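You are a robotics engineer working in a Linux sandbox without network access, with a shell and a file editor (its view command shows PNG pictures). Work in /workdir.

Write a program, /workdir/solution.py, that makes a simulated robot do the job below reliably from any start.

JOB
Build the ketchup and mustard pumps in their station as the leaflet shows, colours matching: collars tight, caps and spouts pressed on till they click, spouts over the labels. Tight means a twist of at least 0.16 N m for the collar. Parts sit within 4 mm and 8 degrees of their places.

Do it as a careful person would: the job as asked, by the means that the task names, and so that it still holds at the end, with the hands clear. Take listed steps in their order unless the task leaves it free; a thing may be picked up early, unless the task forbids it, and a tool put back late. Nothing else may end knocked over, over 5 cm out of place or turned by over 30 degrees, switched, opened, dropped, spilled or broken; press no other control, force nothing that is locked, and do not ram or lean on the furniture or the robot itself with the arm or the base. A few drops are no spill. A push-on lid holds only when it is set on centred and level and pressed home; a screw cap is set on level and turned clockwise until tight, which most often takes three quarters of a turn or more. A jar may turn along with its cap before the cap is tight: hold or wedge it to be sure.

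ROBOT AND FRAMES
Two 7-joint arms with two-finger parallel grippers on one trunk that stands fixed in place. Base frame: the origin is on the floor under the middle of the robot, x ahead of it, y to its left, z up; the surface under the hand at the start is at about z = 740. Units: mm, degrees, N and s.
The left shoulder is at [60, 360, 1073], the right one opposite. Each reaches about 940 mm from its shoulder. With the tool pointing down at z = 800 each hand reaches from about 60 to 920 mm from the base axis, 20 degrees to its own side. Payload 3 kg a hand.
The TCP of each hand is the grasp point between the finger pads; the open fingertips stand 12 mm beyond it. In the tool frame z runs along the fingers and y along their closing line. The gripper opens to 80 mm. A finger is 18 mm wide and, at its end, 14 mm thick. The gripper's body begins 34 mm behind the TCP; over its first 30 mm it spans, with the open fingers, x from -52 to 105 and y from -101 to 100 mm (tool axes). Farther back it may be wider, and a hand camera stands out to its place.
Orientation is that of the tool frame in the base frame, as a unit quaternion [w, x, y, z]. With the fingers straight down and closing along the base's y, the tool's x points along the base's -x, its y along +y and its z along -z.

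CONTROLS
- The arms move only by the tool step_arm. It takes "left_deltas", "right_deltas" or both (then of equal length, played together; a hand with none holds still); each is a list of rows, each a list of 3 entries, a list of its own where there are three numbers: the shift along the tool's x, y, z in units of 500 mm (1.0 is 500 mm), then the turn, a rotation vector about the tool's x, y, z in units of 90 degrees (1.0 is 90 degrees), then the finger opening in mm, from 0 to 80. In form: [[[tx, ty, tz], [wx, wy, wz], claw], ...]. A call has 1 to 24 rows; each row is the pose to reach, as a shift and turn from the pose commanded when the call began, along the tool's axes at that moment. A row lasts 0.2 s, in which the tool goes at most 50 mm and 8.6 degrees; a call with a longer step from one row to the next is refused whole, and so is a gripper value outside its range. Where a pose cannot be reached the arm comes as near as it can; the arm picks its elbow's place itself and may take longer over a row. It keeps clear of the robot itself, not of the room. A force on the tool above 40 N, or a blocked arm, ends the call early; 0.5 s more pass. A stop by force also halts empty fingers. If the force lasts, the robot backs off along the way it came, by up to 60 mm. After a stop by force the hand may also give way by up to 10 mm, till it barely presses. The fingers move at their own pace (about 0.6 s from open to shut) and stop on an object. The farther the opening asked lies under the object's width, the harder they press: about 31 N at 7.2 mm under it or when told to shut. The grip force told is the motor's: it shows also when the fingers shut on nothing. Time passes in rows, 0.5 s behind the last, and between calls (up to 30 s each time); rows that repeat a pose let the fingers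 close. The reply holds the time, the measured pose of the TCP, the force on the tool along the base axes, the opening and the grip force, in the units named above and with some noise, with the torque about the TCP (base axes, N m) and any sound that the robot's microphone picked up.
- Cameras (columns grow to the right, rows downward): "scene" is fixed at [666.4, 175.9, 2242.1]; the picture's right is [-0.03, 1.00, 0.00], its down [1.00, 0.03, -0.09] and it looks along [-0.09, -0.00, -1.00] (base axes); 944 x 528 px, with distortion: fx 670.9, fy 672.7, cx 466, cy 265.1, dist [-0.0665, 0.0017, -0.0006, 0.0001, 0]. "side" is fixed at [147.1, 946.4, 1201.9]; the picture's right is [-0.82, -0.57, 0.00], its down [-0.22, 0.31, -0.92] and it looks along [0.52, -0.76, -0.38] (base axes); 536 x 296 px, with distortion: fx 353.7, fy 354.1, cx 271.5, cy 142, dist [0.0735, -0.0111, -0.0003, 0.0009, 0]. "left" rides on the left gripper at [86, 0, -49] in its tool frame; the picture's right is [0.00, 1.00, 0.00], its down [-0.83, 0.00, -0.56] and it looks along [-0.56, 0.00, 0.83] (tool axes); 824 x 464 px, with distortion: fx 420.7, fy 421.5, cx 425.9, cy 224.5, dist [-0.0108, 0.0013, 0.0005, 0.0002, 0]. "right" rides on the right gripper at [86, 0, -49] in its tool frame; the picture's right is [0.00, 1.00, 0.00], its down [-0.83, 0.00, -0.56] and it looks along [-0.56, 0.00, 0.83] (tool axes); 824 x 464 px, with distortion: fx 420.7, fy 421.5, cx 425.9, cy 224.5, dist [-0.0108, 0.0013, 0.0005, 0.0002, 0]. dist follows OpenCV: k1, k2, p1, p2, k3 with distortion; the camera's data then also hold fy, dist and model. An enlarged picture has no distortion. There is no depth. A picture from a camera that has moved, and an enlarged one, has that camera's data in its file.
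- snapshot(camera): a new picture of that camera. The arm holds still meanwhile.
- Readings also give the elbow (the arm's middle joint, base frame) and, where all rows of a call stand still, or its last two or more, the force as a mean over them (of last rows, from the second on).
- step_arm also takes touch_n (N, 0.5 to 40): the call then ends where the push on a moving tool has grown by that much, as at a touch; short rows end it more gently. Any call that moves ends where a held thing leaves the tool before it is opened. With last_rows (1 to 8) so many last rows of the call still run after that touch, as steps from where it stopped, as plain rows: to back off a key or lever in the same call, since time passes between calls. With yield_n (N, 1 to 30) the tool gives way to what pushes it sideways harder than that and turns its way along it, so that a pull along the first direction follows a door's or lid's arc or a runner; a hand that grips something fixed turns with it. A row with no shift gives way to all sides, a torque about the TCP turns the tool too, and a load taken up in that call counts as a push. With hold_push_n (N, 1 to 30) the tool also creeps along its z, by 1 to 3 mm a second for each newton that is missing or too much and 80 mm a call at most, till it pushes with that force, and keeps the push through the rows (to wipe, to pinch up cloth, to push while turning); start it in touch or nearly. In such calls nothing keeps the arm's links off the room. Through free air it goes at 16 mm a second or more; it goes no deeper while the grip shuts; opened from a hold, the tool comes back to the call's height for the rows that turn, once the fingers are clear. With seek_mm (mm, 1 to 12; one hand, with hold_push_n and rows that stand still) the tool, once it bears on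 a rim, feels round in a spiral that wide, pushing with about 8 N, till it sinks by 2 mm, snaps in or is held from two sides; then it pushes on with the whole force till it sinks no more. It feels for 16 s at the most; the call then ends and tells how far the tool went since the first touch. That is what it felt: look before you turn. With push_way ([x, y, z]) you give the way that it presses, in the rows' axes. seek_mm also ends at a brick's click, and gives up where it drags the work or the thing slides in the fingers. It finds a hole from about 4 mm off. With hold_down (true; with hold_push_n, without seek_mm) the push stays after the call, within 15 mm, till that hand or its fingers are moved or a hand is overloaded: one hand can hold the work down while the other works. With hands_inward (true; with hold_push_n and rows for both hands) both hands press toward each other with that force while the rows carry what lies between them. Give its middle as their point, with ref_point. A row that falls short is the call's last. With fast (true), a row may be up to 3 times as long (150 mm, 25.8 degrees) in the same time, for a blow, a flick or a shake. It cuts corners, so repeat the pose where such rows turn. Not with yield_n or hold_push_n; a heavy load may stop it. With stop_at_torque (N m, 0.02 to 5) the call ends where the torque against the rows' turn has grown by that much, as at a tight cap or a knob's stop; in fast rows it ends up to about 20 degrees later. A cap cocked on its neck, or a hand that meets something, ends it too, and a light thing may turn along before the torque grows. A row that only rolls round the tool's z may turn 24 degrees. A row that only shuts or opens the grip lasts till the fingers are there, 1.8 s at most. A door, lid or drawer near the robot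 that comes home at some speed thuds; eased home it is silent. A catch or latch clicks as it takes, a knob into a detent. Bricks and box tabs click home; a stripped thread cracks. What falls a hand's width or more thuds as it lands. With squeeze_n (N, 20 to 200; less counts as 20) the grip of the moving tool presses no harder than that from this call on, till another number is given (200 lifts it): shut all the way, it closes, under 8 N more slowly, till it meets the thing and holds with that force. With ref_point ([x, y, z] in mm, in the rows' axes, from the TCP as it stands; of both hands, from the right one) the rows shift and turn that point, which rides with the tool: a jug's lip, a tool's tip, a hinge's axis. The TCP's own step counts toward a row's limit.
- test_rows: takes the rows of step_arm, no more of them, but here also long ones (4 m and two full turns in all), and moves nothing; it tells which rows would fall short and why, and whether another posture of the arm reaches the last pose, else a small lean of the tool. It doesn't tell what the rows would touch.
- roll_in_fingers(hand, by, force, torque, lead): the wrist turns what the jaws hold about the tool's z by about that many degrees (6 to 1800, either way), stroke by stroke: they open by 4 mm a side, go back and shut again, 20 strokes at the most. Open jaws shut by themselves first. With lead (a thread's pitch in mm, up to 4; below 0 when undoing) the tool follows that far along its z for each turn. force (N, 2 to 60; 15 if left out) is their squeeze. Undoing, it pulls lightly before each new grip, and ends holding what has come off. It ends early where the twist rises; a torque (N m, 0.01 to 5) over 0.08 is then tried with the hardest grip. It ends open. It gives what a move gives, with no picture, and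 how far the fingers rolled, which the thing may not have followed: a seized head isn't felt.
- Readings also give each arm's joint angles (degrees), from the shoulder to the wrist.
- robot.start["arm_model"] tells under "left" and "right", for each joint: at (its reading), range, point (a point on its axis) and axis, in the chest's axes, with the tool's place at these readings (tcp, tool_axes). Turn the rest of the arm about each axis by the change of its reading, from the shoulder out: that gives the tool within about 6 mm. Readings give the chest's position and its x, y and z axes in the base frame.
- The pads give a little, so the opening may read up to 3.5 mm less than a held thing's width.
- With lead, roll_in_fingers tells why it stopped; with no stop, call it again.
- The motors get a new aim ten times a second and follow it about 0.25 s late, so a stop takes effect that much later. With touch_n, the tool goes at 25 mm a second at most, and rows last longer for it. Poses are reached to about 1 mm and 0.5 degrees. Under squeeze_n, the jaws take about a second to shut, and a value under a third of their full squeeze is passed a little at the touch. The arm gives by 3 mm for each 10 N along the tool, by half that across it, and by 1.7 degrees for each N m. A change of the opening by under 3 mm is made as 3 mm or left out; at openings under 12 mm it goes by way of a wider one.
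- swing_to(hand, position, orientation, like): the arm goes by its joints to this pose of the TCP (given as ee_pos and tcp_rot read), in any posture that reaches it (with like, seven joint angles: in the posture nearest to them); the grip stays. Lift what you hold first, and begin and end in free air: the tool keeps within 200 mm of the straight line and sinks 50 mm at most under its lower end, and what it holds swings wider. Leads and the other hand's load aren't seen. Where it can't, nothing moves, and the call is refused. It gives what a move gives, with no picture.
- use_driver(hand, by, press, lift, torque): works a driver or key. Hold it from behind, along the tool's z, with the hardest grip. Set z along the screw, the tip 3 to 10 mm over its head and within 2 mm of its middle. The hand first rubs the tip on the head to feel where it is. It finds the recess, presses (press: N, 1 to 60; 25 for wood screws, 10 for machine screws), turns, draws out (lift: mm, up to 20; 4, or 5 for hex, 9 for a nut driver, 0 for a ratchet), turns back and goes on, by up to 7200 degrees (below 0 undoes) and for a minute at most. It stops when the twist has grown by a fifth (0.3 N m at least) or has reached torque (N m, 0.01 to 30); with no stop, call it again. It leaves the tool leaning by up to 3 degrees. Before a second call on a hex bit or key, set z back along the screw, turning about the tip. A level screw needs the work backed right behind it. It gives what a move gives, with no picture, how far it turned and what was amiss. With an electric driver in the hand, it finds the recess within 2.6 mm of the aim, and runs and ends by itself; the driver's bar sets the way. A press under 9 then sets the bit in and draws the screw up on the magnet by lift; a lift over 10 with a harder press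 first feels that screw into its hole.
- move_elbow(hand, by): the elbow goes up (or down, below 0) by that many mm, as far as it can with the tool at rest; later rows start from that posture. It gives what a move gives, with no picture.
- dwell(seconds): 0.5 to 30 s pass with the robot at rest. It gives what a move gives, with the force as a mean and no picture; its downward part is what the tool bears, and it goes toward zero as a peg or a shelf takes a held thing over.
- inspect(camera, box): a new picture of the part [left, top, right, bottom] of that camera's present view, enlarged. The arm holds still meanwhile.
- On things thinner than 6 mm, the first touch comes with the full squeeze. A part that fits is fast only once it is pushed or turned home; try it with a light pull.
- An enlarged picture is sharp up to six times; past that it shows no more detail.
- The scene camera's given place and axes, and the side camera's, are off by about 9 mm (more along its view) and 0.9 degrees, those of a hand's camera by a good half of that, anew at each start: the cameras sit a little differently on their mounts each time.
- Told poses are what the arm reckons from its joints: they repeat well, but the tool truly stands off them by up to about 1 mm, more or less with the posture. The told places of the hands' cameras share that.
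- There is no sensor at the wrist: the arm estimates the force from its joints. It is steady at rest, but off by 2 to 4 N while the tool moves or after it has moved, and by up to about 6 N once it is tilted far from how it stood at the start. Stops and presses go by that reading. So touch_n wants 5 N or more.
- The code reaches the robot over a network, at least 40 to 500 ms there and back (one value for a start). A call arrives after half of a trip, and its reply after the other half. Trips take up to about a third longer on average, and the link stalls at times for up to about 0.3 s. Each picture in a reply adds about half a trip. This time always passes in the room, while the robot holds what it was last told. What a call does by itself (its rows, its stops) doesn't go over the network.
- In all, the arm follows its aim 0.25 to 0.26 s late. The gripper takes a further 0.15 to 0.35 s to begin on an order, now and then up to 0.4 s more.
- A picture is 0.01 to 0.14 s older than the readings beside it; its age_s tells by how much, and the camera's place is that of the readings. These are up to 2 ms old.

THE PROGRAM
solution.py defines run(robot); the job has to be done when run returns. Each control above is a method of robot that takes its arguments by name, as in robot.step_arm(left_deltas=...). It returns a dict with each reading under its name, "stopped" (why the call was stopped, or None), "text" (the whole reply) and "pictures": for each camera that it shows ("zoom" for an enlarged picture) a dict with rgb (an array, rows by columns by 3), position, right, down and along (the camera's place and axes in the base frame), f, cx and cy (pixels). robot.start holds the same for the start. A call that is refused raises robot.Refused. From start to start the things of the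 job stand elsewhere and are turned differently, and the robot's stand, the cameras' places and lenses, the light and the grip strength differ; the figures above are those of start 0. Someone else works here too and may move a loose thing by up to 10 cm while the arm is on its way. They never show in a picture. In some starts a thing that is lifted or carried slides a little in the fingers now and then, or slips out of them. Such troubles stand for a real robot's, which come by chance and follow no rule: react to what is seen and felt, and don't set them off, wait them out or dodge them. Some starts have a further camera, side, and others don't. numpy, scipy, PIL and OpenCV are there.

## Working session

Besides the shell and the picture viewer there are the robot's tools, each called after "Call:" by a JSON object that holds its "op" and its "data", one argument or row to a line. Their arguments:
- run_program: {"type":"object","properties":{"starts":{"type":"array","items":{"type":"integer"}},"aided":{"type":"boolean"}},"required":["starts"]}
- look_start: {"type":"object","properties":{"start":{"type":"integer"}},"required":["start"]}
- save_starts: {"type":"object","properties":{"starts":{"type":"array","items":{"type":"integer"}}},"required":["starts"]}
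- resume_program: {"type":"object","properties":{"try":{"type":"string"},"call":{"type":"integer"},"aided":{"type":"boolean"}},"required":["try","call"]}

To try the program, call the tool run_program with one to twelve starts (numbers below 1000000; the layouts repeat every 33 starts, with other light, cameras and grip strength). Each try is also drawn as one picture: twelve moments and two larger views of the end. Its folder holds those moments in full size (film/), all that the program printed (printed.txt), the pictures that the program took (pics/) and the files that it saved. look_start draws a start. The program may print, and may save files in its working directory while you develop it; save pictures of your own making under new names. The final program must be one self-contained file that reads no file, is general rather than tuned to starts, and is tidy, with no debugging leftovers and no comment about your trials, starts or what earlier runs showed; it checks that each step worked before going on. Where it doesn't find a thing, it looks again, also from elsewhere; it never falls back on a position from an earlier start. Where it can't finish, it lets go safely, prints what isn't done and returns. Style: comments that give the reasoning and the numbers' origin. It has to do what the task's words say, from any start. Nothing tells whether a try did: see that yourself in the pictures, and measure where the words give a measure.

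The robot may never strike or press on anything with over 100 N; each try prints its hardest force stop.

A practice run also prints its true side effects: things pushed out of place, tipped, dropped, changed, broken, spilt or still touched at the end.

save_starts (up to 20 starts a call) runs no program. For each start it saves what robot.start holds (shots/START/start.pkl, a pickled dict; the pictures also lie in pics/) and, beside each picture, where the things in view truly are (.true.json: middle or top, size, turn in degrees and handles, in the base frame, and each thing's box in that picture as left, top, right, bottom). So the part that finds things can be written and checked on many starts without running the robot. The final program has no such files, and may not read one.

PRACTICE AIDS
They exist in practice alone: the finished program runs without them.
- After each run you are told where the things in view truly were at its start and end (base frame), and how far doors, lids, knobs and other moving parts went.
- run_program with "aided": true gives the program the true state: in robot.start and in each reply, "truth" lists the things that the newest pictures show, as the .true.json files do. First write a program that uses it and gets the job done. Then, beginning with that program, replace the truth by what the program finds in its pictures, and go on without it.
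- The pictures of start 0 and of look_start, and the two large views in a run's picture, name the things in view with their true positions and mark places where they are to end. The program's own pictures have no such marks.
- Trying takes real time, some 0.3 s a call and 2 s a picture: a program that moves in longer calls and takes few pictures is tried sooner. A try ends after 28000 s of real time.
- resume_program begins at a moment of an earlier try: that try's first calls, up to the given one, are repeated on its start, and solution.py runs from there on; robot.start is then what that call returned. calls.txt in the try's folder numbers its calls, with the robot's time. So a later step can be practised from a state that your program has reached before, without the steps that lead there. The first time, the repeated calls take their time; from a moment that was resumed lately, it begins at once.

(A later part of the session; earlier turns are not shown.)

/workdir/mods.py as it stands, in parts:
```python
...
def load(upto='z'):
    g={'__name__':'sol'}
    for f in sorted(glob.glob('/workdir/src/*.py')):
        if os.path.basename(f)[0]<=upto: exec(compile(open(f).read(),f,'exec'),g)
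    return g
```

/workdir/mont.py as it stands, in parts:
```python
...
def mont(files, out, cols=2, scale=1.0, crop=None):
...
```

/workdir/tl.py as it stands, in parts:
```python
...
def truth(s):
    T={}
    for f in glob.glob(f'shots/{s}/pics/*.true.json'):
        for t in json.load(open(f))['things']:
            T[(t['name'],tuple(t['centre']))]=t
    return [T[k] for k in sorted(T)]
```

```bash
cd /workdir; ls; ls src; cat src/a_geometry.py; cat src/b_kinematics.py; cat mods.py
```

```text
__pycache__
calib_t.py
exp.py
kin.py
meas.py
mods.py
mont.py
pics
rect.py
runs
shots
show.py
solution.py
src
start0
tl.py
tmp
a_geometry.py
b_kinematics.py
import cv2
import numpy as np
from scipy.optimize import least_squares
from scipy.spatial.transform import Rotation

# ----------------------------------------------------------------------------------------------
# Geometry. A pose is a 4 x 4 matrix in mm; angles are degrees unless a name says otherwise.
# ----------------------------------------------------------------------------------------------

X, Y, Z = np.eye(3)


def unit(v):
    v = np.asarray(v, float)
    return v / np.maximum(np.linalg.norm(v, axis=-1, keepdims=True), 1e-12)


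def pose(rotation=np.eye(3), position=(0, 0, 0)):
    T = np.zeros(np.broadcast_shapes(np.shape(rotation)[:-2], np.shape(position)[:-1]) + (4, 4))
    T[..., :3, :3], T[..., :3, 3], T[..., 3, 3] = rotation, position, 1
    return T


def shift(*offset):
    return pose(position=offset if len(offset) == 3 else offset[0])


def spin(axis, radians):
    """Rotation matrices about one unit axis (Rodrigues' formula)."""
    K = np.array([[0, -axis[2], axis[1]], [axis[2], 0, -axis[0]], [-axis[1], axis[0], 0]])
    radians = np.asarray(radians, float)[..., None, None]
    return np.eye(3) + np.sin(radians) * K + (1 - np.cos(radians)) * (K @ K)


def turn(axis, degrees, about=(0, 0, 0)):
    R = spin(unit(axis), np.radians(degrees))
    return pose(R, about - R @ about)


def inverse(T):
    R = np.swapaxes(T[..., :3, :3], -1, -2)
    return pose(R, -(R @ T[..., :3, 3:])[..., 0])


def apply(T, points):
    return np.asarray(points, float) @ T[:3, :3].T + T[:3, 3]


def rotation_vector(T):
    return cv2.Rodrigues(np.ascontiguousarray(T[:3, :3]))[0][:, 0]


def twist(vector, position=(0, 0, 0)):
    """The pose with this rotation vector (radians) and position."""
    return pose(cv2.Rodrigues(np.array(vector, float))[0], position)


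def angle_between(a, b):
    return np.degrees(np.arccos(np.clip(np.sum(unit(a) * unit(b), -1), -1, 1)))


def apart(A, B):
    """Distance and angle between two poses."""
    return np.linalg.norm(A[:3, 3] - B[:3, 3]), np.degrees(np.linalg.norm(rotation_vector(inverse(A) @ B)))


def between(A, B, step_mm, step_degrees):
    """Evenly spaced poses on the straight way from A (left out) to B."""
    distance, angle = apart(A, B)
    count = int(max(1, np.ceil(distance / step_mm), np.ceil(angle / step_degrees)))
    D = inverse(A) @ B
    return [A @ twist(rotation_vector(D) * k / count, D[:3, 3] * k / count) for k in range(1, count + 1)]


def aligned(T, direction):
    """T turned about its origin, by the shortest way, until its z axis has that direction."""
    axis = np.cross(T[:3, 2], direction)
    axis = axis if np.linalg.norm(axis) > 1e-9 else T[:3, 0]
    return turn(axis, angle_between(T[:3, 2], direction), T[:3, 3]) @ T


def heading(vector):
    return np.degrees(np.arctan2(vector[1], vector[0]))


def wrap(degrees):
    return (degrees + 180) % 360 - 180


# Fingers down, closing along the base's y, the camera on the robot's side.
DOWN = pose(np.diag([-1.0, 1.0, -1.0]))


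def leaning(position, azimuth, lean):
    """Tool pose whose wrist leans towards that azimuth; a positive lean raises the camera's side."""
    return shift(position) @ turn(Z, azimuth) @ turn(Y, lean) @ DOWN
# ----------------------------------------------------------------------------------------------
# Arm kinematics, from the model that the robot gives. Joint angles are radians here.
# ----------------------------------------------------------------------------------------------


def swept_angle(axis, a, b):
    """The turn about the axis that brings a towards b."""
    return np.arctan2(np.cross(a, b) @ axis, np.sum(a * b, -1) - (a @ axis) * (b @ axis))


def turns_for(axis, vector, onto, value):
    """Both turns of the vector about the axis after which its part along `onto` has that value."""
    fixed = (vector @ axis) * (axis @ onto)
    a, b = vector @ onto - fixed, np.cross(axis, vector) @ onto
    with np.errstate(invalid="ignore", divide="ignore"):
        spread = np.arccos((value - fixed) / np.hypot(a, b))
    return np.arctan2(b, a) + np.stack([spread, -spread])


def rotated(R, v):
    return (R @ v[..., None])[..., 0]


class Chain:
    def __init__(self, start, side):
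        model = start["arm_model"][side]
        chest = pose(np.array(start["chest axes"]).T, start["chest position"])
        self.zero = np.radians(model["at"])
        self.low, self.high = np.radians(model["range"]).T
        self.points = apply(chest, model["point"])
        self.axes = unit(np.array(model["axis"]) @ chest[:3, :3].T)
        self.tool = chest @ pose(Rotation.from_matrix(np.array(model["tool_axes"]).T).as_matrix(), model["tcp"])

    def forward(self, q):
        """Tool pose, and each joint's point and axis, for one posture or an array of them."""
        T, points, axes = pose(position=np.zeros(q.shape[:-1] + (3,))), [], []
        for i, (point, axis) in enumerate(zip(self.points, self.axes)):
            points.append(T[..., :3, :3] @ point + T[..., :3, 3])
            axes.append(T[..., :3, :3] @ axis)
            R = spin(axis, q[..., i] - self.zero[i])
            T = T @ pose(R, point - R @ point)
        return T @ self.tool, np.stack(points, -2), np.stack(axes, -2)

    def room(self, q):
        """Degrees left to the nearest joint limit."""
        return np.degrees(np.minimum(q - self.low, self.high - q).min(-1))

    def postures(self, T):
        """Postures that reach T, the most comfortable first.

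        With the last joint chosen the rest is closed form: the shoulder-to-wrist distance gives the
        elbow, the shoulder's place as seen from the hand gives the wrist, and what is left of the
        rotation gives the three shoulder joints.
        """
        axes, shoulder, elbow, wrist, flange = self.axes, *self.points[[0, 3, 4, 6]]
        motion = T @ inverse(self.tool)
        t7 = np.arange(self.low[6], self.high[6], np.radians(3)) - self.zero[6]
        seen = spin(axes[6], t7) @ (apply(inverse(motion), shoulder) - flange) + flange - wrist
        fore, upper = wrist - elbow, shoulder - elbow
        t4 = turns_for(axes[3], fore, upper, (fore @ fore + upper @ upper - np.sum(seen ** 2, -1)) / 2)
        t4 = np.fmax(*np.radians(wrap(np.degrees(t4 + self.zero[3])))) - self.zero[3]
        unbent = spin(axes[3], -t4) @ upper - fore
        t6 = turns_for(axes[5], seen, axes[4], unbent @ axes[4])
        t5 = swept_angle(axes[4], rotated(spin(axes[5], t6), seen), unbent)
        outer = spin(axes[3], t4) @ spin(axes[4], t5) @ spin(axes[5], t6) @ spin(axes[6], t7)
        inner = motion[:3, :3] @ np.swapaxes(outer, -1, -2)
        t2 = turns_for(axes[1], axes[2], axes[0], inner @ axes[2] @ axes[0])
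        t1 = swept_angle(axes[0], spin(axes[1], t2) @ axes[2], inner @ axes[2])
        t3 = swept_angle(axes[2], axes[1], rotated(spin(axes[1], -t2) @ spin(axes[0], -t1), inner @ axes[1]))
        q = np.stack(np.broadcast_arrays(t1, t2, t3, t4, t5, t6, t7), -1).reshape(-1, 7) + self.zero
        q = q[np.isfinite(q).all(1)]
        q = (q - self.low) % (2 * np.pi) + self.low
        # Keep to the family of postures with the upper arm ahead of the trunk and the wrist unflipped:
        # between these the joints have short ways.
        q = q[(self.room(q) > 4) & (np.abs(q[:, [0, 2, 4]]) < np.radians([115, 115, 135])).all(1)]
        return q[np.argsort(self.strain(q))]

    def strain(self, q):
        """Grows with a swung-out elbow, a twisted forearm, a stretched arm and joints near their ends."""
        degrees = np.degrees(q)
        near_end = np.maximum(0, 1 - np.degrees(np.minimum(q - self.low, self.high - q)) / 25)
        stretched = np.maximum(0, 1 - (degrees[..., 3] - 27) / 30)
        return np.sum((degrees[..., [0, 2, 4]] / [110, 110, 130]) ** 2, -1) + 3 * np.sum(near_end ** 2, -1) + 2 * stretched ** 2

    def follow(self, q, poses):
        """The postures on a way of closely spaced poses, as far as the joints can go with room to spare."""
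        postures = []
        for T in poses:
            for _ in range(12):
                F, points, axes = self.forward(q)
                # 300 mm weigh as much as one radian.
                error = np.r_[(T[:3, 3] - F[:3, 3]) / 300, rotation_vector(T @ inverse(F))]
                if np.linalg.norm(error) < 1e-3:
                    break
                J = np.vstack([np.cross(axes, F[:3, 3] - points).T / 300, axes.T])
                q = q + J.T @ np.linalg.solve(J @ J.T + 1e-3 * np.eye(6), error)
            # At 27 degrees the elbow is stretched out.
            if np.linalg.norm(error) > 2e-3 or self.room(q) < 4 or q[3] < np.radians(32):
                break
            postures.append(q)
        return postures
import glob,os
def load(upto='z'):
    g={'__name__':'sol'}
    for f in sorted(glob.glob('/workdir/src/*.py')):
        if os.path.basename(f)[0]<=upto: exec(compile(open(f).read(),f,'exec'),g)
    return g
```

```bash
cd /workdir; cat exp.py; cat calib_t.py; cat tl.py; cat mont.py; cat meas.py; cat rect.py; cat show.py
```

```text
import sys,time,json
from kin import *
from rect import project
np.set_printoptions(precision=1,suppress=True,linewidth=170)
class Ex:
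    def __init__(s,robot):
        s.r=robot; s.st=robot.start; s.log=[]; s.f=open('log.txt','w',buffering=1)
        d=pickle.load(open('/workdir/shots/0/start.pkl','rb')); s.K={h:Kin(d,h) for h in('left','right')}
        s.gap={h:(80 if s.st[h+'_finger_force']<3 else 0) for h in('left','right')}
    def p(s,*a): print(*a,file=s.f)
    def T(s,h): return tool(s.st,h)
    def rep(s,h,tag,r):
        s.st=r; known=('left_','right_','chest','time:','left joints','right joints','stopped in','stops so')
        extra=[l for l in r['text'].split('\n') if not l.startswith(known) and l.strip()]
        s.p(tag,r['time'],np.array(r[h+'_ee_pos']),'F',r[h+'_force'],'M',r[h+'_ft_torque'],'gap',r[h+'_finger_gap'],r[h+'_finger_force'],(r['stopped'] or '')[11:90],extra or '')
    def go(s,h,T):
        q=np.radians(s.st[h+'_joint angles']); K=s.K[h]
        for seed in (q,K.q0,K.q0+[0,0,0,0,0,0,1.5],K.q0-[0,0,0,0,0,0,2]):
            qq,e=K.ik(T,seed)
            if e<2: break
        else: s.p('no ik',T[:3,3]); return
        s.st=s.r.swing_to(hand=h,position=[float(x) for x in T[:3,3]],orientation=quat(T[:3,:3]),like=[float(x) for x in np.degrees(qq)])
    def line(s,h,T,gap=None,step=25,tag=None,hold=0,**kw):
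        if gap is not None: s.gap[h]=gap
        D=inv(s.T(h))@T; w=logr(D[:3,:3]); n=int(min(24-hold,max(1,np.ceil(np.linalg.norm(D[:3,3])/step),np.ceil(np.degrees(np.linalg.norm(w))/7))))
        rows=[[(D[:3,3]*k/n/500).tolist(),(w*k/n/(np.pi/2)).tolist(),s.gap[h]] for k in range(1,n+1)]
        rows+=rows[-1:]*hold
        r=s.r.step_arm(**{h+'_deltas':rows},**kw); s.st=r
        if tag or r['stopped']: s.rep(h,tag,r)
        return r
    def up(s,h,dz,**kw): return s.line(h,pose(None,[0,0,dz])@s.T(h),**kw)
    def grip(s,h,gap,tag='grip',n=1,**kw):
        s.gap[h]=gap; r=s.r.step_arm(**{h+'_deltas':[[[0,0,0],[0,0,0],gap]]*n},**kw); s.rep(h,tag,r); return r
    def snap(s,h,tag,box=None):
        r=s.r.snapshot(camera=h) if box is None else s.r.inspect(camera=h,box=box)
        s.log.append((tag,h,r,{k:v for k,v in s.st.items() if k!='pictures'})); pickle.dump(s.log,open('log.pkl','wb'))

    def turn(s,h,c,deg,dz=0,step=5,tag='turn',**kw):
        T=s.T(h); n=int(np.ceil(abs(deg)/step)); rows=[]
        for k in range(1,n+1):
            D=inv(T)@pose(None,np.array(c)+[0,0,dz*k/n])@pose(Rz(deg*k/n))@pose(None,-np.array(c))@T
            rows.append([(D[:3,3]/500).tolist(),(logr(D[:3,:3])/(np.pi/2)).tolist(),s.gap[h]])
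        r=s.r.step_arm(**{h+'_deltas':rows},**kw); s.rep(h,tag+' %.1f'%np.degrees(logr(tool(r,h)[:3,:3]@T[:3,:3].T)[2]),r); return r
def lean(az,t,high=True):
    "hand leans toward azimuth az by t; camera on the high side"
    return Rz(az)@Ry(t)@(DOWN if high else Rz(180)@DOWN)
import pickle,cv2,sys,time
from kin import *
from scipy.optimize import least_squares
np.set_printoptions(precision=2,suppress=True,linewidth=150)
def feats(c):
    g=cv2.cvtColor(c['rgb'],cv2.COLOR_RGB2GRAY)
    mask=np.full(g.shape,255,np.uint8); mask[320:,:300]=0; mask[320:,540:]=0
    kp,de=cv2.SIFT_create(2500,contrastThreshold=0.02,enable_precise_upscale=True).detectAndCompute(g,mask)
    K=np.array([[c['f'],0,c['cx']],[0,c['fy'],c['cy']],[0,0,1]])
    n=cv2.undistortPoints(np.array([k.pt for k in kp])[:,None],K,np.array(c['dist']))[:,0]
    return np.c_[n,np.ones(len(n))],de
def X(x): return pose(rotv(x[3:6]/300),x[:3])
def pairs(cs):
    F=[feats(c) for c in cs]; out=[]
    for i in range(len(cs)):
        for j in range(i):
            m=[a for a,b in cv2.BFMatcher().knnMatch(F[i][1],F[j][1],k=2) if a.distance<0.75*b.distance]
            if len(m)>10: out.append((i,j,F[i][0][[a.queryIdx for a in m]],F[j][0][[a.trainIdx for a in m]]))
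    return out
def epi(Ts,prs):
    r=[]
    for i,j,a,b in prs:
        A=a@Ts[i][:3,:3].T; B=b@Ts[j][:3,:3].T; t=unit(Ts[i][:3,3]-Ts[j][:3,3])
        r.append(420*np.einsum('ij,ij->i',np.cross(A,B),np.tile(t,(len(A),1)))/np.sqrt((np.cross(A,t)**2).sum(1)+(np.cross(B,t)**2).sum(1)))
    return r
def calib(cs,prs,free=True):
    T=[campose(c) for c in cs]; n=len(cs)
    x=np.zeros(6)
    for s in (8,3,1):
        x=least_squares(lambda x:np.r_[np.concatenate(epi([t@X(x) for t in T],prs)),x*0.05],x,loss='cauchy',f_scale=s).x
    r=epi([t@X(x) for t in T],prs)
    p2=[(i,j,a[abs(e)<2],b[abs(e)<2]) for (i,j,a,b),e in zip(prs,r) if (abs(e)<2).sum()>8]
    print(' rigid',x,'n',sum(len(p[2]) for p in p2),'med',np.median(np.abs(np.concatenate(epi([t@X(x) for t in T],p2)))).round(2))
    def f(z):
        e=np.concatenate(epi([t@X(z[:6])@X(z[6+6*k:12+6*k]) for k,t in enumerate(T)],p2))/0.4
        return np.r_[np.sign(e)*np.sqrt(np.log1p(e*e)),z[6:]/0.3,z[:6]/10]
    s=least_squares(f,np.r_[x,np.zeros(6*n)]); z=s.x
    print(' free ',z[:6],'sd',np.sqrt(np.diag(np.linalg.inv(s.jac.T@s.jac)))[:6],'per-view rms',np.sqrt((z[6:].reshape(-1,6)**2).mean(0)))
    return z[:6]
if __name__=='__main__':
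  res={}
  for s in (0,3,7):
    L=pickle.load(open(f'runs/005_start{s}/log.pkl','rb'))
    for h in('left','right'):
        cs=[r['pictures'][h] for t,hh,r,st in L if t=='cal' and hh==h]
        M=np.mean([inv(tool(st,h))@campose(r['pictures'][h]) for t,hh,r,st in L if t=='cal' and hh==h],0)
        print(s,h,np.round(M[:3,3],2),np.round(M[:3,2],4).tolist())
        prs=pairs(cs)
        res[s,h]=calib(cs,prs)
        calib(cs[:6],[p for p in prs if p[0]<6])
  pickle.dump(res,open('tmp/cal.pkl','wb'))
import json,glob
def truth(s):
    T={}
    for f in glob.glob(f'shots/{s}/pics/*.true.json'):
        for t in json.load(open(f))['things']:
            T[(t['name'],tuple(t['centre']))]=t
    return [T[k] for k in sorted(T)]
import sys, cv2, numpy as np
def mont(files, out, cols=2, scale=1.0, crop=None):
    ims=[]
    for f in files:
        im=cv2.imread(f) if isinstance(f,str) else f
        if crop: im=im[crop[1]:crop[3],crop[0]:crop[2]]
        im=cv2.resize(im,None,fx=scale,fy=scale,interpolation=cv2.INTER_CUBIC if scale>1 else cv2.INTER_AREA)
        if isinstance(f,str): cv2.putText(im,f[-28:],(3,12),0,0.4,(0,255,255),1)
        ims.append(im)
    h=max(i.shape[0] for i in ims); w=max(i.shape[1] for i in ims)
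    rows=(len(ims)+cols-1)//cols
    M=np.zeros((rows*h,cols*w,3),np.uint8)
    for k,i in enumerate(ims):
        M[k//cols*h:k//cols*h+i.shape[0],k%cols*w:k%cols*w+i.shape[1]]=i
    cv2.imwrite(out,M)
if __name__=='__main__':
    mont(sys.argv[4:],sys.argv[1],int(sys.argv[2]),float(sys.argv[3]))
import pickle,cv2,numpy as np
from kin import *
from rect import project
from mont import mont
def X(x): return pose(rotv(x[3:6]/300),x[:3])
def fix(c,x):
    T=campose(c)@X(x); d=dict(c); d['position']=T[:3,3]; d['right'],d['down'],d['along']=T[:3,:3].T; return d
def plane(c,O,u,v,ur,vr,s,step=10):
    U,V=np.meshgrid(np.arange(ur[0],ur[1],s),np.arange(vr[1],vr[0],-s))
    P=np.array(O)+U[...,None]*np.array(u)+V[...,None]*np.array(v)
    uv=project(c,P).astype(np.float32)
    im=cv2.remap(np.ascontiguousarray(c['rgb'][...,::-1]),uv[...,0],uv[...,1],cv2.INTER_CUBIC); o=im.copy()
    for x in range(-1000,1000,step):
        if ur[0]<=x<=ur[1]: px=int(round((x-ur[0])/s)); cv2.line(o,(px,0),(px,9999),(0,255,0),1); cv2.putText(im,str(x),(px+1,12),0,.4,(255,0,255))
        if vr[0]<=x<=vr[1]: py=int(round((vr[1]-x)/s)); cv2.line(o,(0,py),(9999,py),(0,255,0),1); cv2.putText(im,str(x),(0,py-1),0,.4,(255,0,255))
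    return cv2.addWeighted(im,.7,o,.3,0)
import pickle, numpy as np, cv2
def project(cam,P):
    P=np.asarray(P,float); d=P-cam['position']
    x=d@cam['right']; y=d@cam['down']; z=d@cam['along']
    x=x/z;y=y/z
    if 'dist' in cam and cam['dist'] is not None:
        k1,k2,p1,p2,k3=cam['dist']; r2=x*x+y*y; g=1+r2*(k1+r2*(k2+r2*k3))
        x,y=x*g+2*p1*x*y+p2*(r2+2*x*x), y*g+p1*(r2+2*y*y)+2*p2*x*y
    return np.stack([cam['f']*x+cam['cx'],cam.get('fy',cam['f'])*y+cam['cy']],-1)
def ortho(cam,z=745,s=2.0,xr=(400,1000),yr=(-600,760)):
    X,Y=np.meshgrid(np.arange(xr[1],xr[0],-s),np.arange(yr[1],yr[0],-s),indexing='ij')
    uv=project(cam,np.stack([X,Y,X*0+z],-1)).astype(np.float32)
    return cv2.remap(cam['rgb'][...,::-1],uv[...,0],uv[...,1],cv2.INTER_CUBIC)
import sys,pickle,cv2,glob
from mont import mont
d=sorted(glob.glob('runs/*'))[-1] if len(sys.argv)<2 or sys.argv[1]=='-' else sys.argv[1]
print(open(d+'/log.txt').read())
ims=[]
for t,h,r,st in pickle.load(open(d+'/log.pkl','rb')):
    im=list(r['pictures'].values())[0]['rgb'][::-1,::-1,::-1].copy(); cv2.putText(im,t,(5,35),0,1.2,(0,255,0),2); ims.append(im)
mont(ims,'tmp/m1.png',4,float(sys.argv[2]) if len(sys.argv)>2 else 0.5)
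```

View /workdir/start0/pics/000_scene.png

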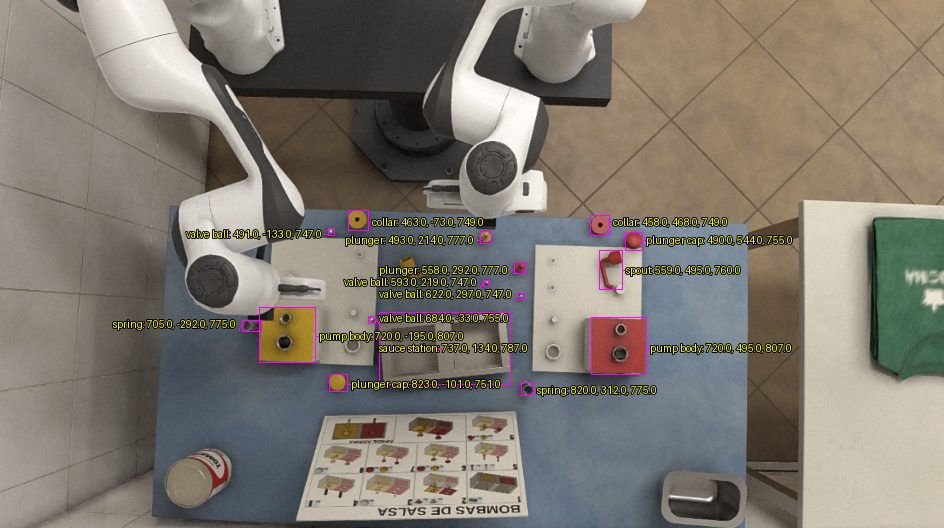

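```bash
cd /workdir; python show.py runs/004_start0 0.5 | head -30; python - <<'E'
import pickle
L=pickle.load(open('runs/004_start0/log.pkl','rb'))
for i,e in enumerate(L): print(i,e[0],e[1],list(e[2]['pictures'].keys()))
E
cat shots/0/pics/000_scene.png.true.json 2>/dev/null | head -c 1500; ls shots/0/pics
```

```text
0 body left ['left']
1 bodyz left ['zoom']
2 body left ['left']
3 bodyz left ['zoom']
4 spout left ['left']
5 spoutz left ['zoom']
6 spout left ['left']
7 spoutz left ['zoom']
8 cap left ['left']
9 capz left ['zoom']
10 collar left ['left']
11 collarz left ['zoom']
12 plunger left ['left']
13 plungerz left ['zoom']
14 spring left ['left']
15 springz left ['zoom']
16 rack left ['left']
17 rackz left ['zoom']
000_left.json
000_left.png
000_left.true.json
000_right.json
000_right.png
000_right.true.json
000_scene.json
000_scene.png
000_scene.true.json
000_side.json
000_side.png
000_side.true.jsonTraceback (most recent call last):
  File "/workdir/show.py", line 4, in <module>
    print(open(d+'/log.txt').read())
          ~~~~^^^^^^^^^^^^^^
FileNotFoundError: [Errno 2] No such file or directory: 'runs/004_start0/log.txt'
```

```bash
cd /workdir; python - <<'E'
import pickle,cv2
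from mont import mont
L=pickle.load(open('runs/004_start0/log.pkl','rb'))
ims=[list(L[i][2]['pictures'].values())[0]['rgb'][...,::-1].copy() for i in (1,3,5,7,9,11,13,15,17)]
print([i.shape for i in ims])
mont(ims,'tmp/m1.png',3,0.75)
E
```

```text
[(460, 824, 3), (460, 824, 3), (460, 824, 3), (460, 824, 3), (460, 824, 3), (460, 824, 3), (460, 824, 3), (460, 824, 3), (460, 824, 3)]
```

View /workdir/tmp/m1.png

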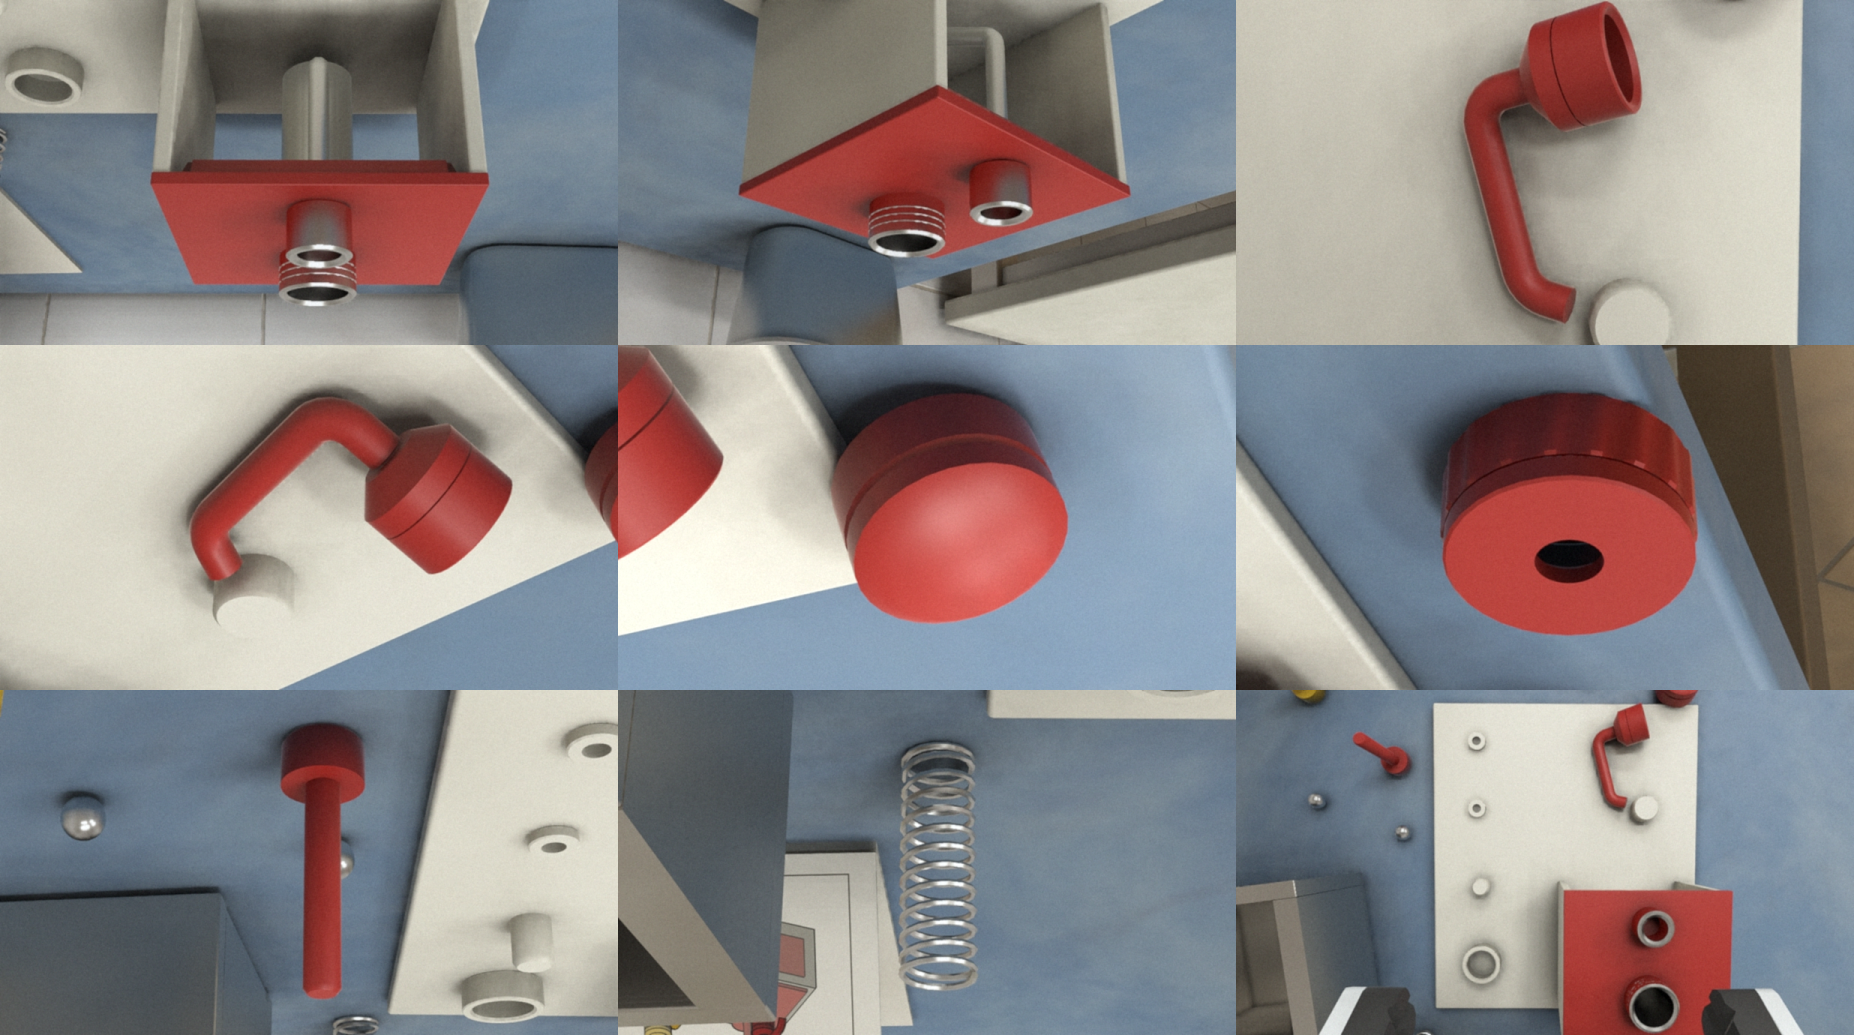

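```bash
cd /workdir; cat solution.py; cat kin.py; ls runs; tail -n 30 runs/010_start3/log.txt; tail -n 12 runs/010_start3/calls.txt | cut -c1-200; python -c "
import tl
for t in tl.truth(3): print(t)"
```

```text
import sys; sys.path.insert(0,'/workdir')
from exp import *
def run(robot):
    robot.start=robot.dwell(seconds=0.5)
    e=Ex(robot); L='left'
    def watch(tag):
        r=robot.snapshot(camera='right')
        e.p([(t['name'],t['centre'],t['yaw'],t['tilt']) for t in r['truth'] if t['name'] in('collar','pump body','sauce station') and abs(t['centre'][1]-140)<39])
        e.snap('right',tag,[340,180,510,276])
    e.grip(L,54); e.up(L,90); e.go(L,pose(Rz(-90)@DOWN,[600,250,1000]))
    c=np.array([671.,170.,858]); R=lean(120,42); P=c-R[:,2]*3
    e.go(L,pose(R,P+[0,0,70])); e.line(L,pose(R,P),step=8,touch_n=6,tag='down'); e.grip(L,0); e.p(e.st["left_joint angles"]); watch("tilted")
    for k in range(12):
        r=e.turn(L,c,-10,dz=-0.08,step=2.5)

        if k%2==1: watch('t')
import numpy as np, pickle
from scipy.spatial.transform import Rotation as Rot
def pose(R=None,p=(0,0,0)):
    T=np.eye(4)
    if R is not None: T[:3,:3]=R
    T[:3,3]=p
    return T
def inv(T):
    return pose(T[:3,:3].T,-T[:3,:3].T@T[:3,3])
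def rotv(v): return Rot.from_rotvec(v).as_matrix()
def logr(R): return Rot.from_matrix(R).as_rotvec()
def unit(v): v=np.asarray(v,float); return v/np.linalg.norm(v)
def quat(R): return [float(x) for x in Rot.from_matrix(R).as_quat()[[3,0,1,2]]]
def tool(r,h): return pose(Rot.from_quat(np.array(r[h+'_tcp_rot'])[[1,2,3,0]]).as_matrix(), r[h+'_ee_pos'])
CAM=pose(np.array([[0,1,0],unit([-0.8272,0,-0.5618]),unit([-0.5618,0,0.8272])]).T,[86,0,-49])
def campose(c): return pose(np.array([c['right'],c['down'],c['along']]).T,c['position'])
def look(target,az,el,dist,flip=False):
    "camera at azimuth az/elevation el seen from target"
    az,el=np.radians([az,el])
    d=np.array([np.cos(az)*np.cos(el),np.sin(az)*np.cos(el),np.sin(el)])
    along=-d; right=np.array([np.sin(az),-np.cos(az),0])
    if flip: right=-right
    down=np.cross(along,right)
    return pose(np.array([right,down,along]).T,np.asarray(target)+d*dist)@inv(CAM)
DOWN=np.diag([-1.,1,-1])
def Rz(a): return rotv([0,0,np.radians(a)])
def Ry(a): return rotv([0,np.radians(a),0])
def Rx(a): return rotv([np.radians(a),0,0])
class Kin:
    def __init__(s,start,h):
        m=start['arm_model'][h]; C=pose(np.array(start['chest axes']).T,start['chest position'])
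        s.q0=np.radians(m['at']); s.lo,s.hi=np.radians(m['range']).T
        s.pt=np.array(m['point'])@C[:3,:3].T+C[:3,3]; ax=np.array(m['axis'])@C[:3,:3].T
        s.ax=ax/np.linalg.norm(ax,axis=1)[:,None]
        s.T0=C@pose(Rot.from_matrix(np.array(m['tool_axes']).T).as_matrix(),m['tcp'])
    def fk(s,q):
        R=Rot.from_rotvec(s.ax*(q-s.q0)[:,None]).as_matrix(); T=np.eye(4); P=[];A=[]
        for i in range(7):
            P.append(T[:3,:3]@s.pt[i]+T[:3,3]); A.append(T[:3,:3]@s.ax[i])
            T=T@pose(R[i],s.pt[i]-R[i]@s.pt[i])
        return T@s.T0,np.array(P),np.array(A)
    def ik(s,T,q,it=60):
        q=q.copy(); mid=(s.lo+s.hi)/2; half=(s.hi-s.lo)/2
        for k in range(it):
            F,P,A=s.fk(q)
            e=np.r_[(T[:3,3]-F[:3,3])/300,logr(T[:3,:3]@F[:3,:3].T)]
            J=np.vstack([np.cross(A,F[:3,3]-P).T/300,A.T])
            Jp=J.T@np.linalg.inv(J@J.T+1e-3*np.eye(6))
            z=-0.3*((q-mid)/half)**3*(k<it-10)
            d=Jp@(e-J@z)+z
            q=np.clip(q+d*min(1,0.4/np.abs(d).max()),s.lo+.05,s.hi-.05)
        return q,np.linalg.norm(e)*300
003_start0
004_start0
005_start0
005_start3
005_start7
006_start3
007_start3
008_start3
009_start3
010_start3
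011_start3
012_start3
grip 129.4 [672.4 171.8 871.7] F [0.2, -1.2, 0.2] M [-0.14, 0.06, 0.1] gap 54.0 0.0  
[('collar', [671.0, 170.0, 861.0], 106.0, 0)] ['name', 'centre', 'size', 'yaw', 'tilt', 'foot_top_z']
down 138.8 [671.1 170.1 875.6] F [0.9, -1.6, 1.6] M [0.0, -0.02, 0.23] gap 54.0 0.0  
grip 141.0 [671.2 170.3 875.5] F [0.7, -1.4, 1.7] M [-0.02, -0.05, 0.22] gap 40.0 35.4  
[('collar', [671.0, 170.0, 861.0], 106.0, 0)] 
turn -60.4 144.6 [671.8 169.5 875.1] F [0.5, -0.4, 1.7] M [-0.17, -0.14, 0.26] gap 40.0 36.4  
turn -59.9 146.7 [670.8 170.3 874.9] F [2.6, -0.9, 2.2] M [0.08, 0.22, 0.1] gap 40.0 35.4  
turn -59.8 148.9 [671.2 170.5 874.5] F [-0.2, -0.6, 1.3] M [-0.12, -0.09, 0.22] gap 40.0 35.6  
[('collar', [671.0, 171.0, 859.0], -74.0, 0)] 
roll 168.8 [670.7 170.7 873.2] F [1.0, -1.3, 2.1] M [-0.1, -0.06, 0.24] gap 61.5 0.1  ['fingers rolled: 180.0', 'strokes: 3']
[('collar', [671.0, 171.0, 858.0], 106.0, 0)] 
roll 189.8 [670.4 170.2 872.6] F [1.1, 0.2, 0.7] M [-0.24, -0.08, 0.1] gap 61.2 0.0  ['fingers rolled: 180.0', 'strokes: 3']
[('collar', [670.0, 170.0, 857.0], -74.0, 0)] 
roll 210.9 [671.4 169.5 872.6] F [-0.5, -1.6, 3.0] M [-0.11, -0.12, 0.16] gap 61.0 0.1  ['fingers rolled: 180.0', 'strokes: 3']
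[('collar', [671.0, 170.0, 856.0], 106.0, 0)] 
roll 232.6 [671.5 169.6 872.6] F [1.5, -1.2, 1.9] M [-0.12, 0.07, 0.12] gap 61.0 0.1  ['fingers rolled: 180.0', 'strokes: 3']
[('collar', [671.0, 170.0, 854.0], -72.0, 0)] 
79 168.8 s roll_in_fingers
80 169.3 s snapshot
81 170.0 s inspect
82 189.8 s roll_in_fingers
83 190.2 s snapshot
84 190.9 s inspect
85 210.9 s roll_in_fingers
86 211.3 s snapshot
87 212.0 s inspect
88 232.6 s roll_in_fingers
89 233.1 s snapshot
90 233.8 s inspect
{'name': 'collar', 'centre': [525.0, 251.0, 749.0], 'size': [42.0, 42.0, 18.0], 'yaw': -174.0, 'tilt': 0, 'foot_top_z': [740.0, 758.0], 'box': [308, 46, 355, 96]}
{'name': 'collar', 'centre': [807.0, -47.0, 749.0], 'size': [42.0, 42.0, 18.0], 'yaw': 141.0, 'tilt': 0, 'foot_top_z': [740.0, 758.0], 'box': [117, 282, 156, 303]}
{'name': 'plunger', 'centre': [770.0, 162.0, 777.0], 'size': [24.0, 24.0, 75.0], 'yaw': -110.0, 'tilt': 0, 'foot_top_z': [740.0, 815.0], 'box': [267, 281, 284, 306]}
{'name': 'plunger', 'centre': [807.0, 33.0, 777.0], 'size': [24.0, 24.0, 75.0], 'yaw': -97.0, 'tilt': 0, 'foot_top_z': [740.0, 815.0], 'box': [168, 282, 208, 328]}
{'name': 'plunger cap', 'centre': [594.0, 389.0, 759.0], 'size': [36.0, 36.0, 22.0], 'yaw': -149.0, 'tilt': 0, 'foot_top_z': [748.0, 770.0], 'box': [453, 123, 490, 162]}
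{'name': 'plunger cap', 'centre': [634.0, -106.0, 756.0], 'size': [36.0, 36.0, 22.0], 'yaw': -16.0, 'tilt': 22, 'foot_top_z': [738.0, 775.0], 'box': [-5, 157, 38, 194]}
{'name': 'pump body', 'centre': [784.0, -288.0, 807.0], 'size': [112.0, 112.0, 103.0], 'yaw': -91.0, 'tilt': 0, 'foot_top_z': [756.0, 859.0]}
{'name': 'pump body', 'centre': [798.0, 464.0, 807.0], 'size': [112.0, 112.0, 103.0], 'yaw': -95.0, 'tilt': 0, 'foot_top_z': [756.0, 859.0], 'box': [476, 280, 595, 372]}
{'name': 'sauce station', 'centre': [656.0, 104.0, 787.0], 'size': [264.0, 124.0, 95.0], 'yaw': -89.0, 'tilt': 0, 'foot_top_z': [740.0, 835.0], 'box': [14, 136, 340, 283]}
{'name': 'spout', 'centre': [707.0, 529.0, 754.0], 'size': [30.0, 81.0, 51.0], 'yaw': -137.0, 'tilt': 94, 'foot_top_z': [738.0, 771.0], 'box': [548, 207, 624, 246]}
{'name': 'spring', 'centre': [757.0, 243.0, 775.0], 'size': [22.0, 21.0, 70.0], 'yaw': -45.0, 'tilt': 0, 'foot_top_z': [740.0, 810.0], 'box': [331, 249, 358, 298]}
{'name': 'spring', 'centre': [874.0, 17.0, 775.0], 'size': [22.0, 21.0, 70.0], 'yaw': 112.0, 'tilt': 0, 'foot_top_z': [740.0, 810.0], 'box': [171, 314, 209, 363]}
{'name': 'valve ball', 'centre': [527.0, 202.0, 747.0], 'size': [14.0, 14.0, 14.0], 'yaw': -9.0, 'tilt': 0, 'foot_top_z': [740.0, 754.0], 'box': [274, 66, 290, 81]}
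{'name': 'valve ball', 'centre': [563.0, -56.0, 747.0], 'size': [14.0, 14.0, 14.0], 'yaw': -9.0, 'tilt': 0, 'foot_top_z': [740.0, 754.0], 'box': [29, 103, 48, 117]}
{'name': 'valve ball', 'centre': [752.0, -84.0, 747.0], 'size': [14.0, 14.0, 14.0], 'yaw': -106.0, 'tilt': 0, 'foot_top_z': [740.0, 754.0]}
{'name': 'valve ball', 'centre': [855.0, 209.0, 747.0], 'size': [14.0, 14.0, 14.0], 'yaw': -27.0, 'tilt': 0, 'foot_top_z': [740.0, 754.0], 'box': [327, 308, 337, 318]}
```

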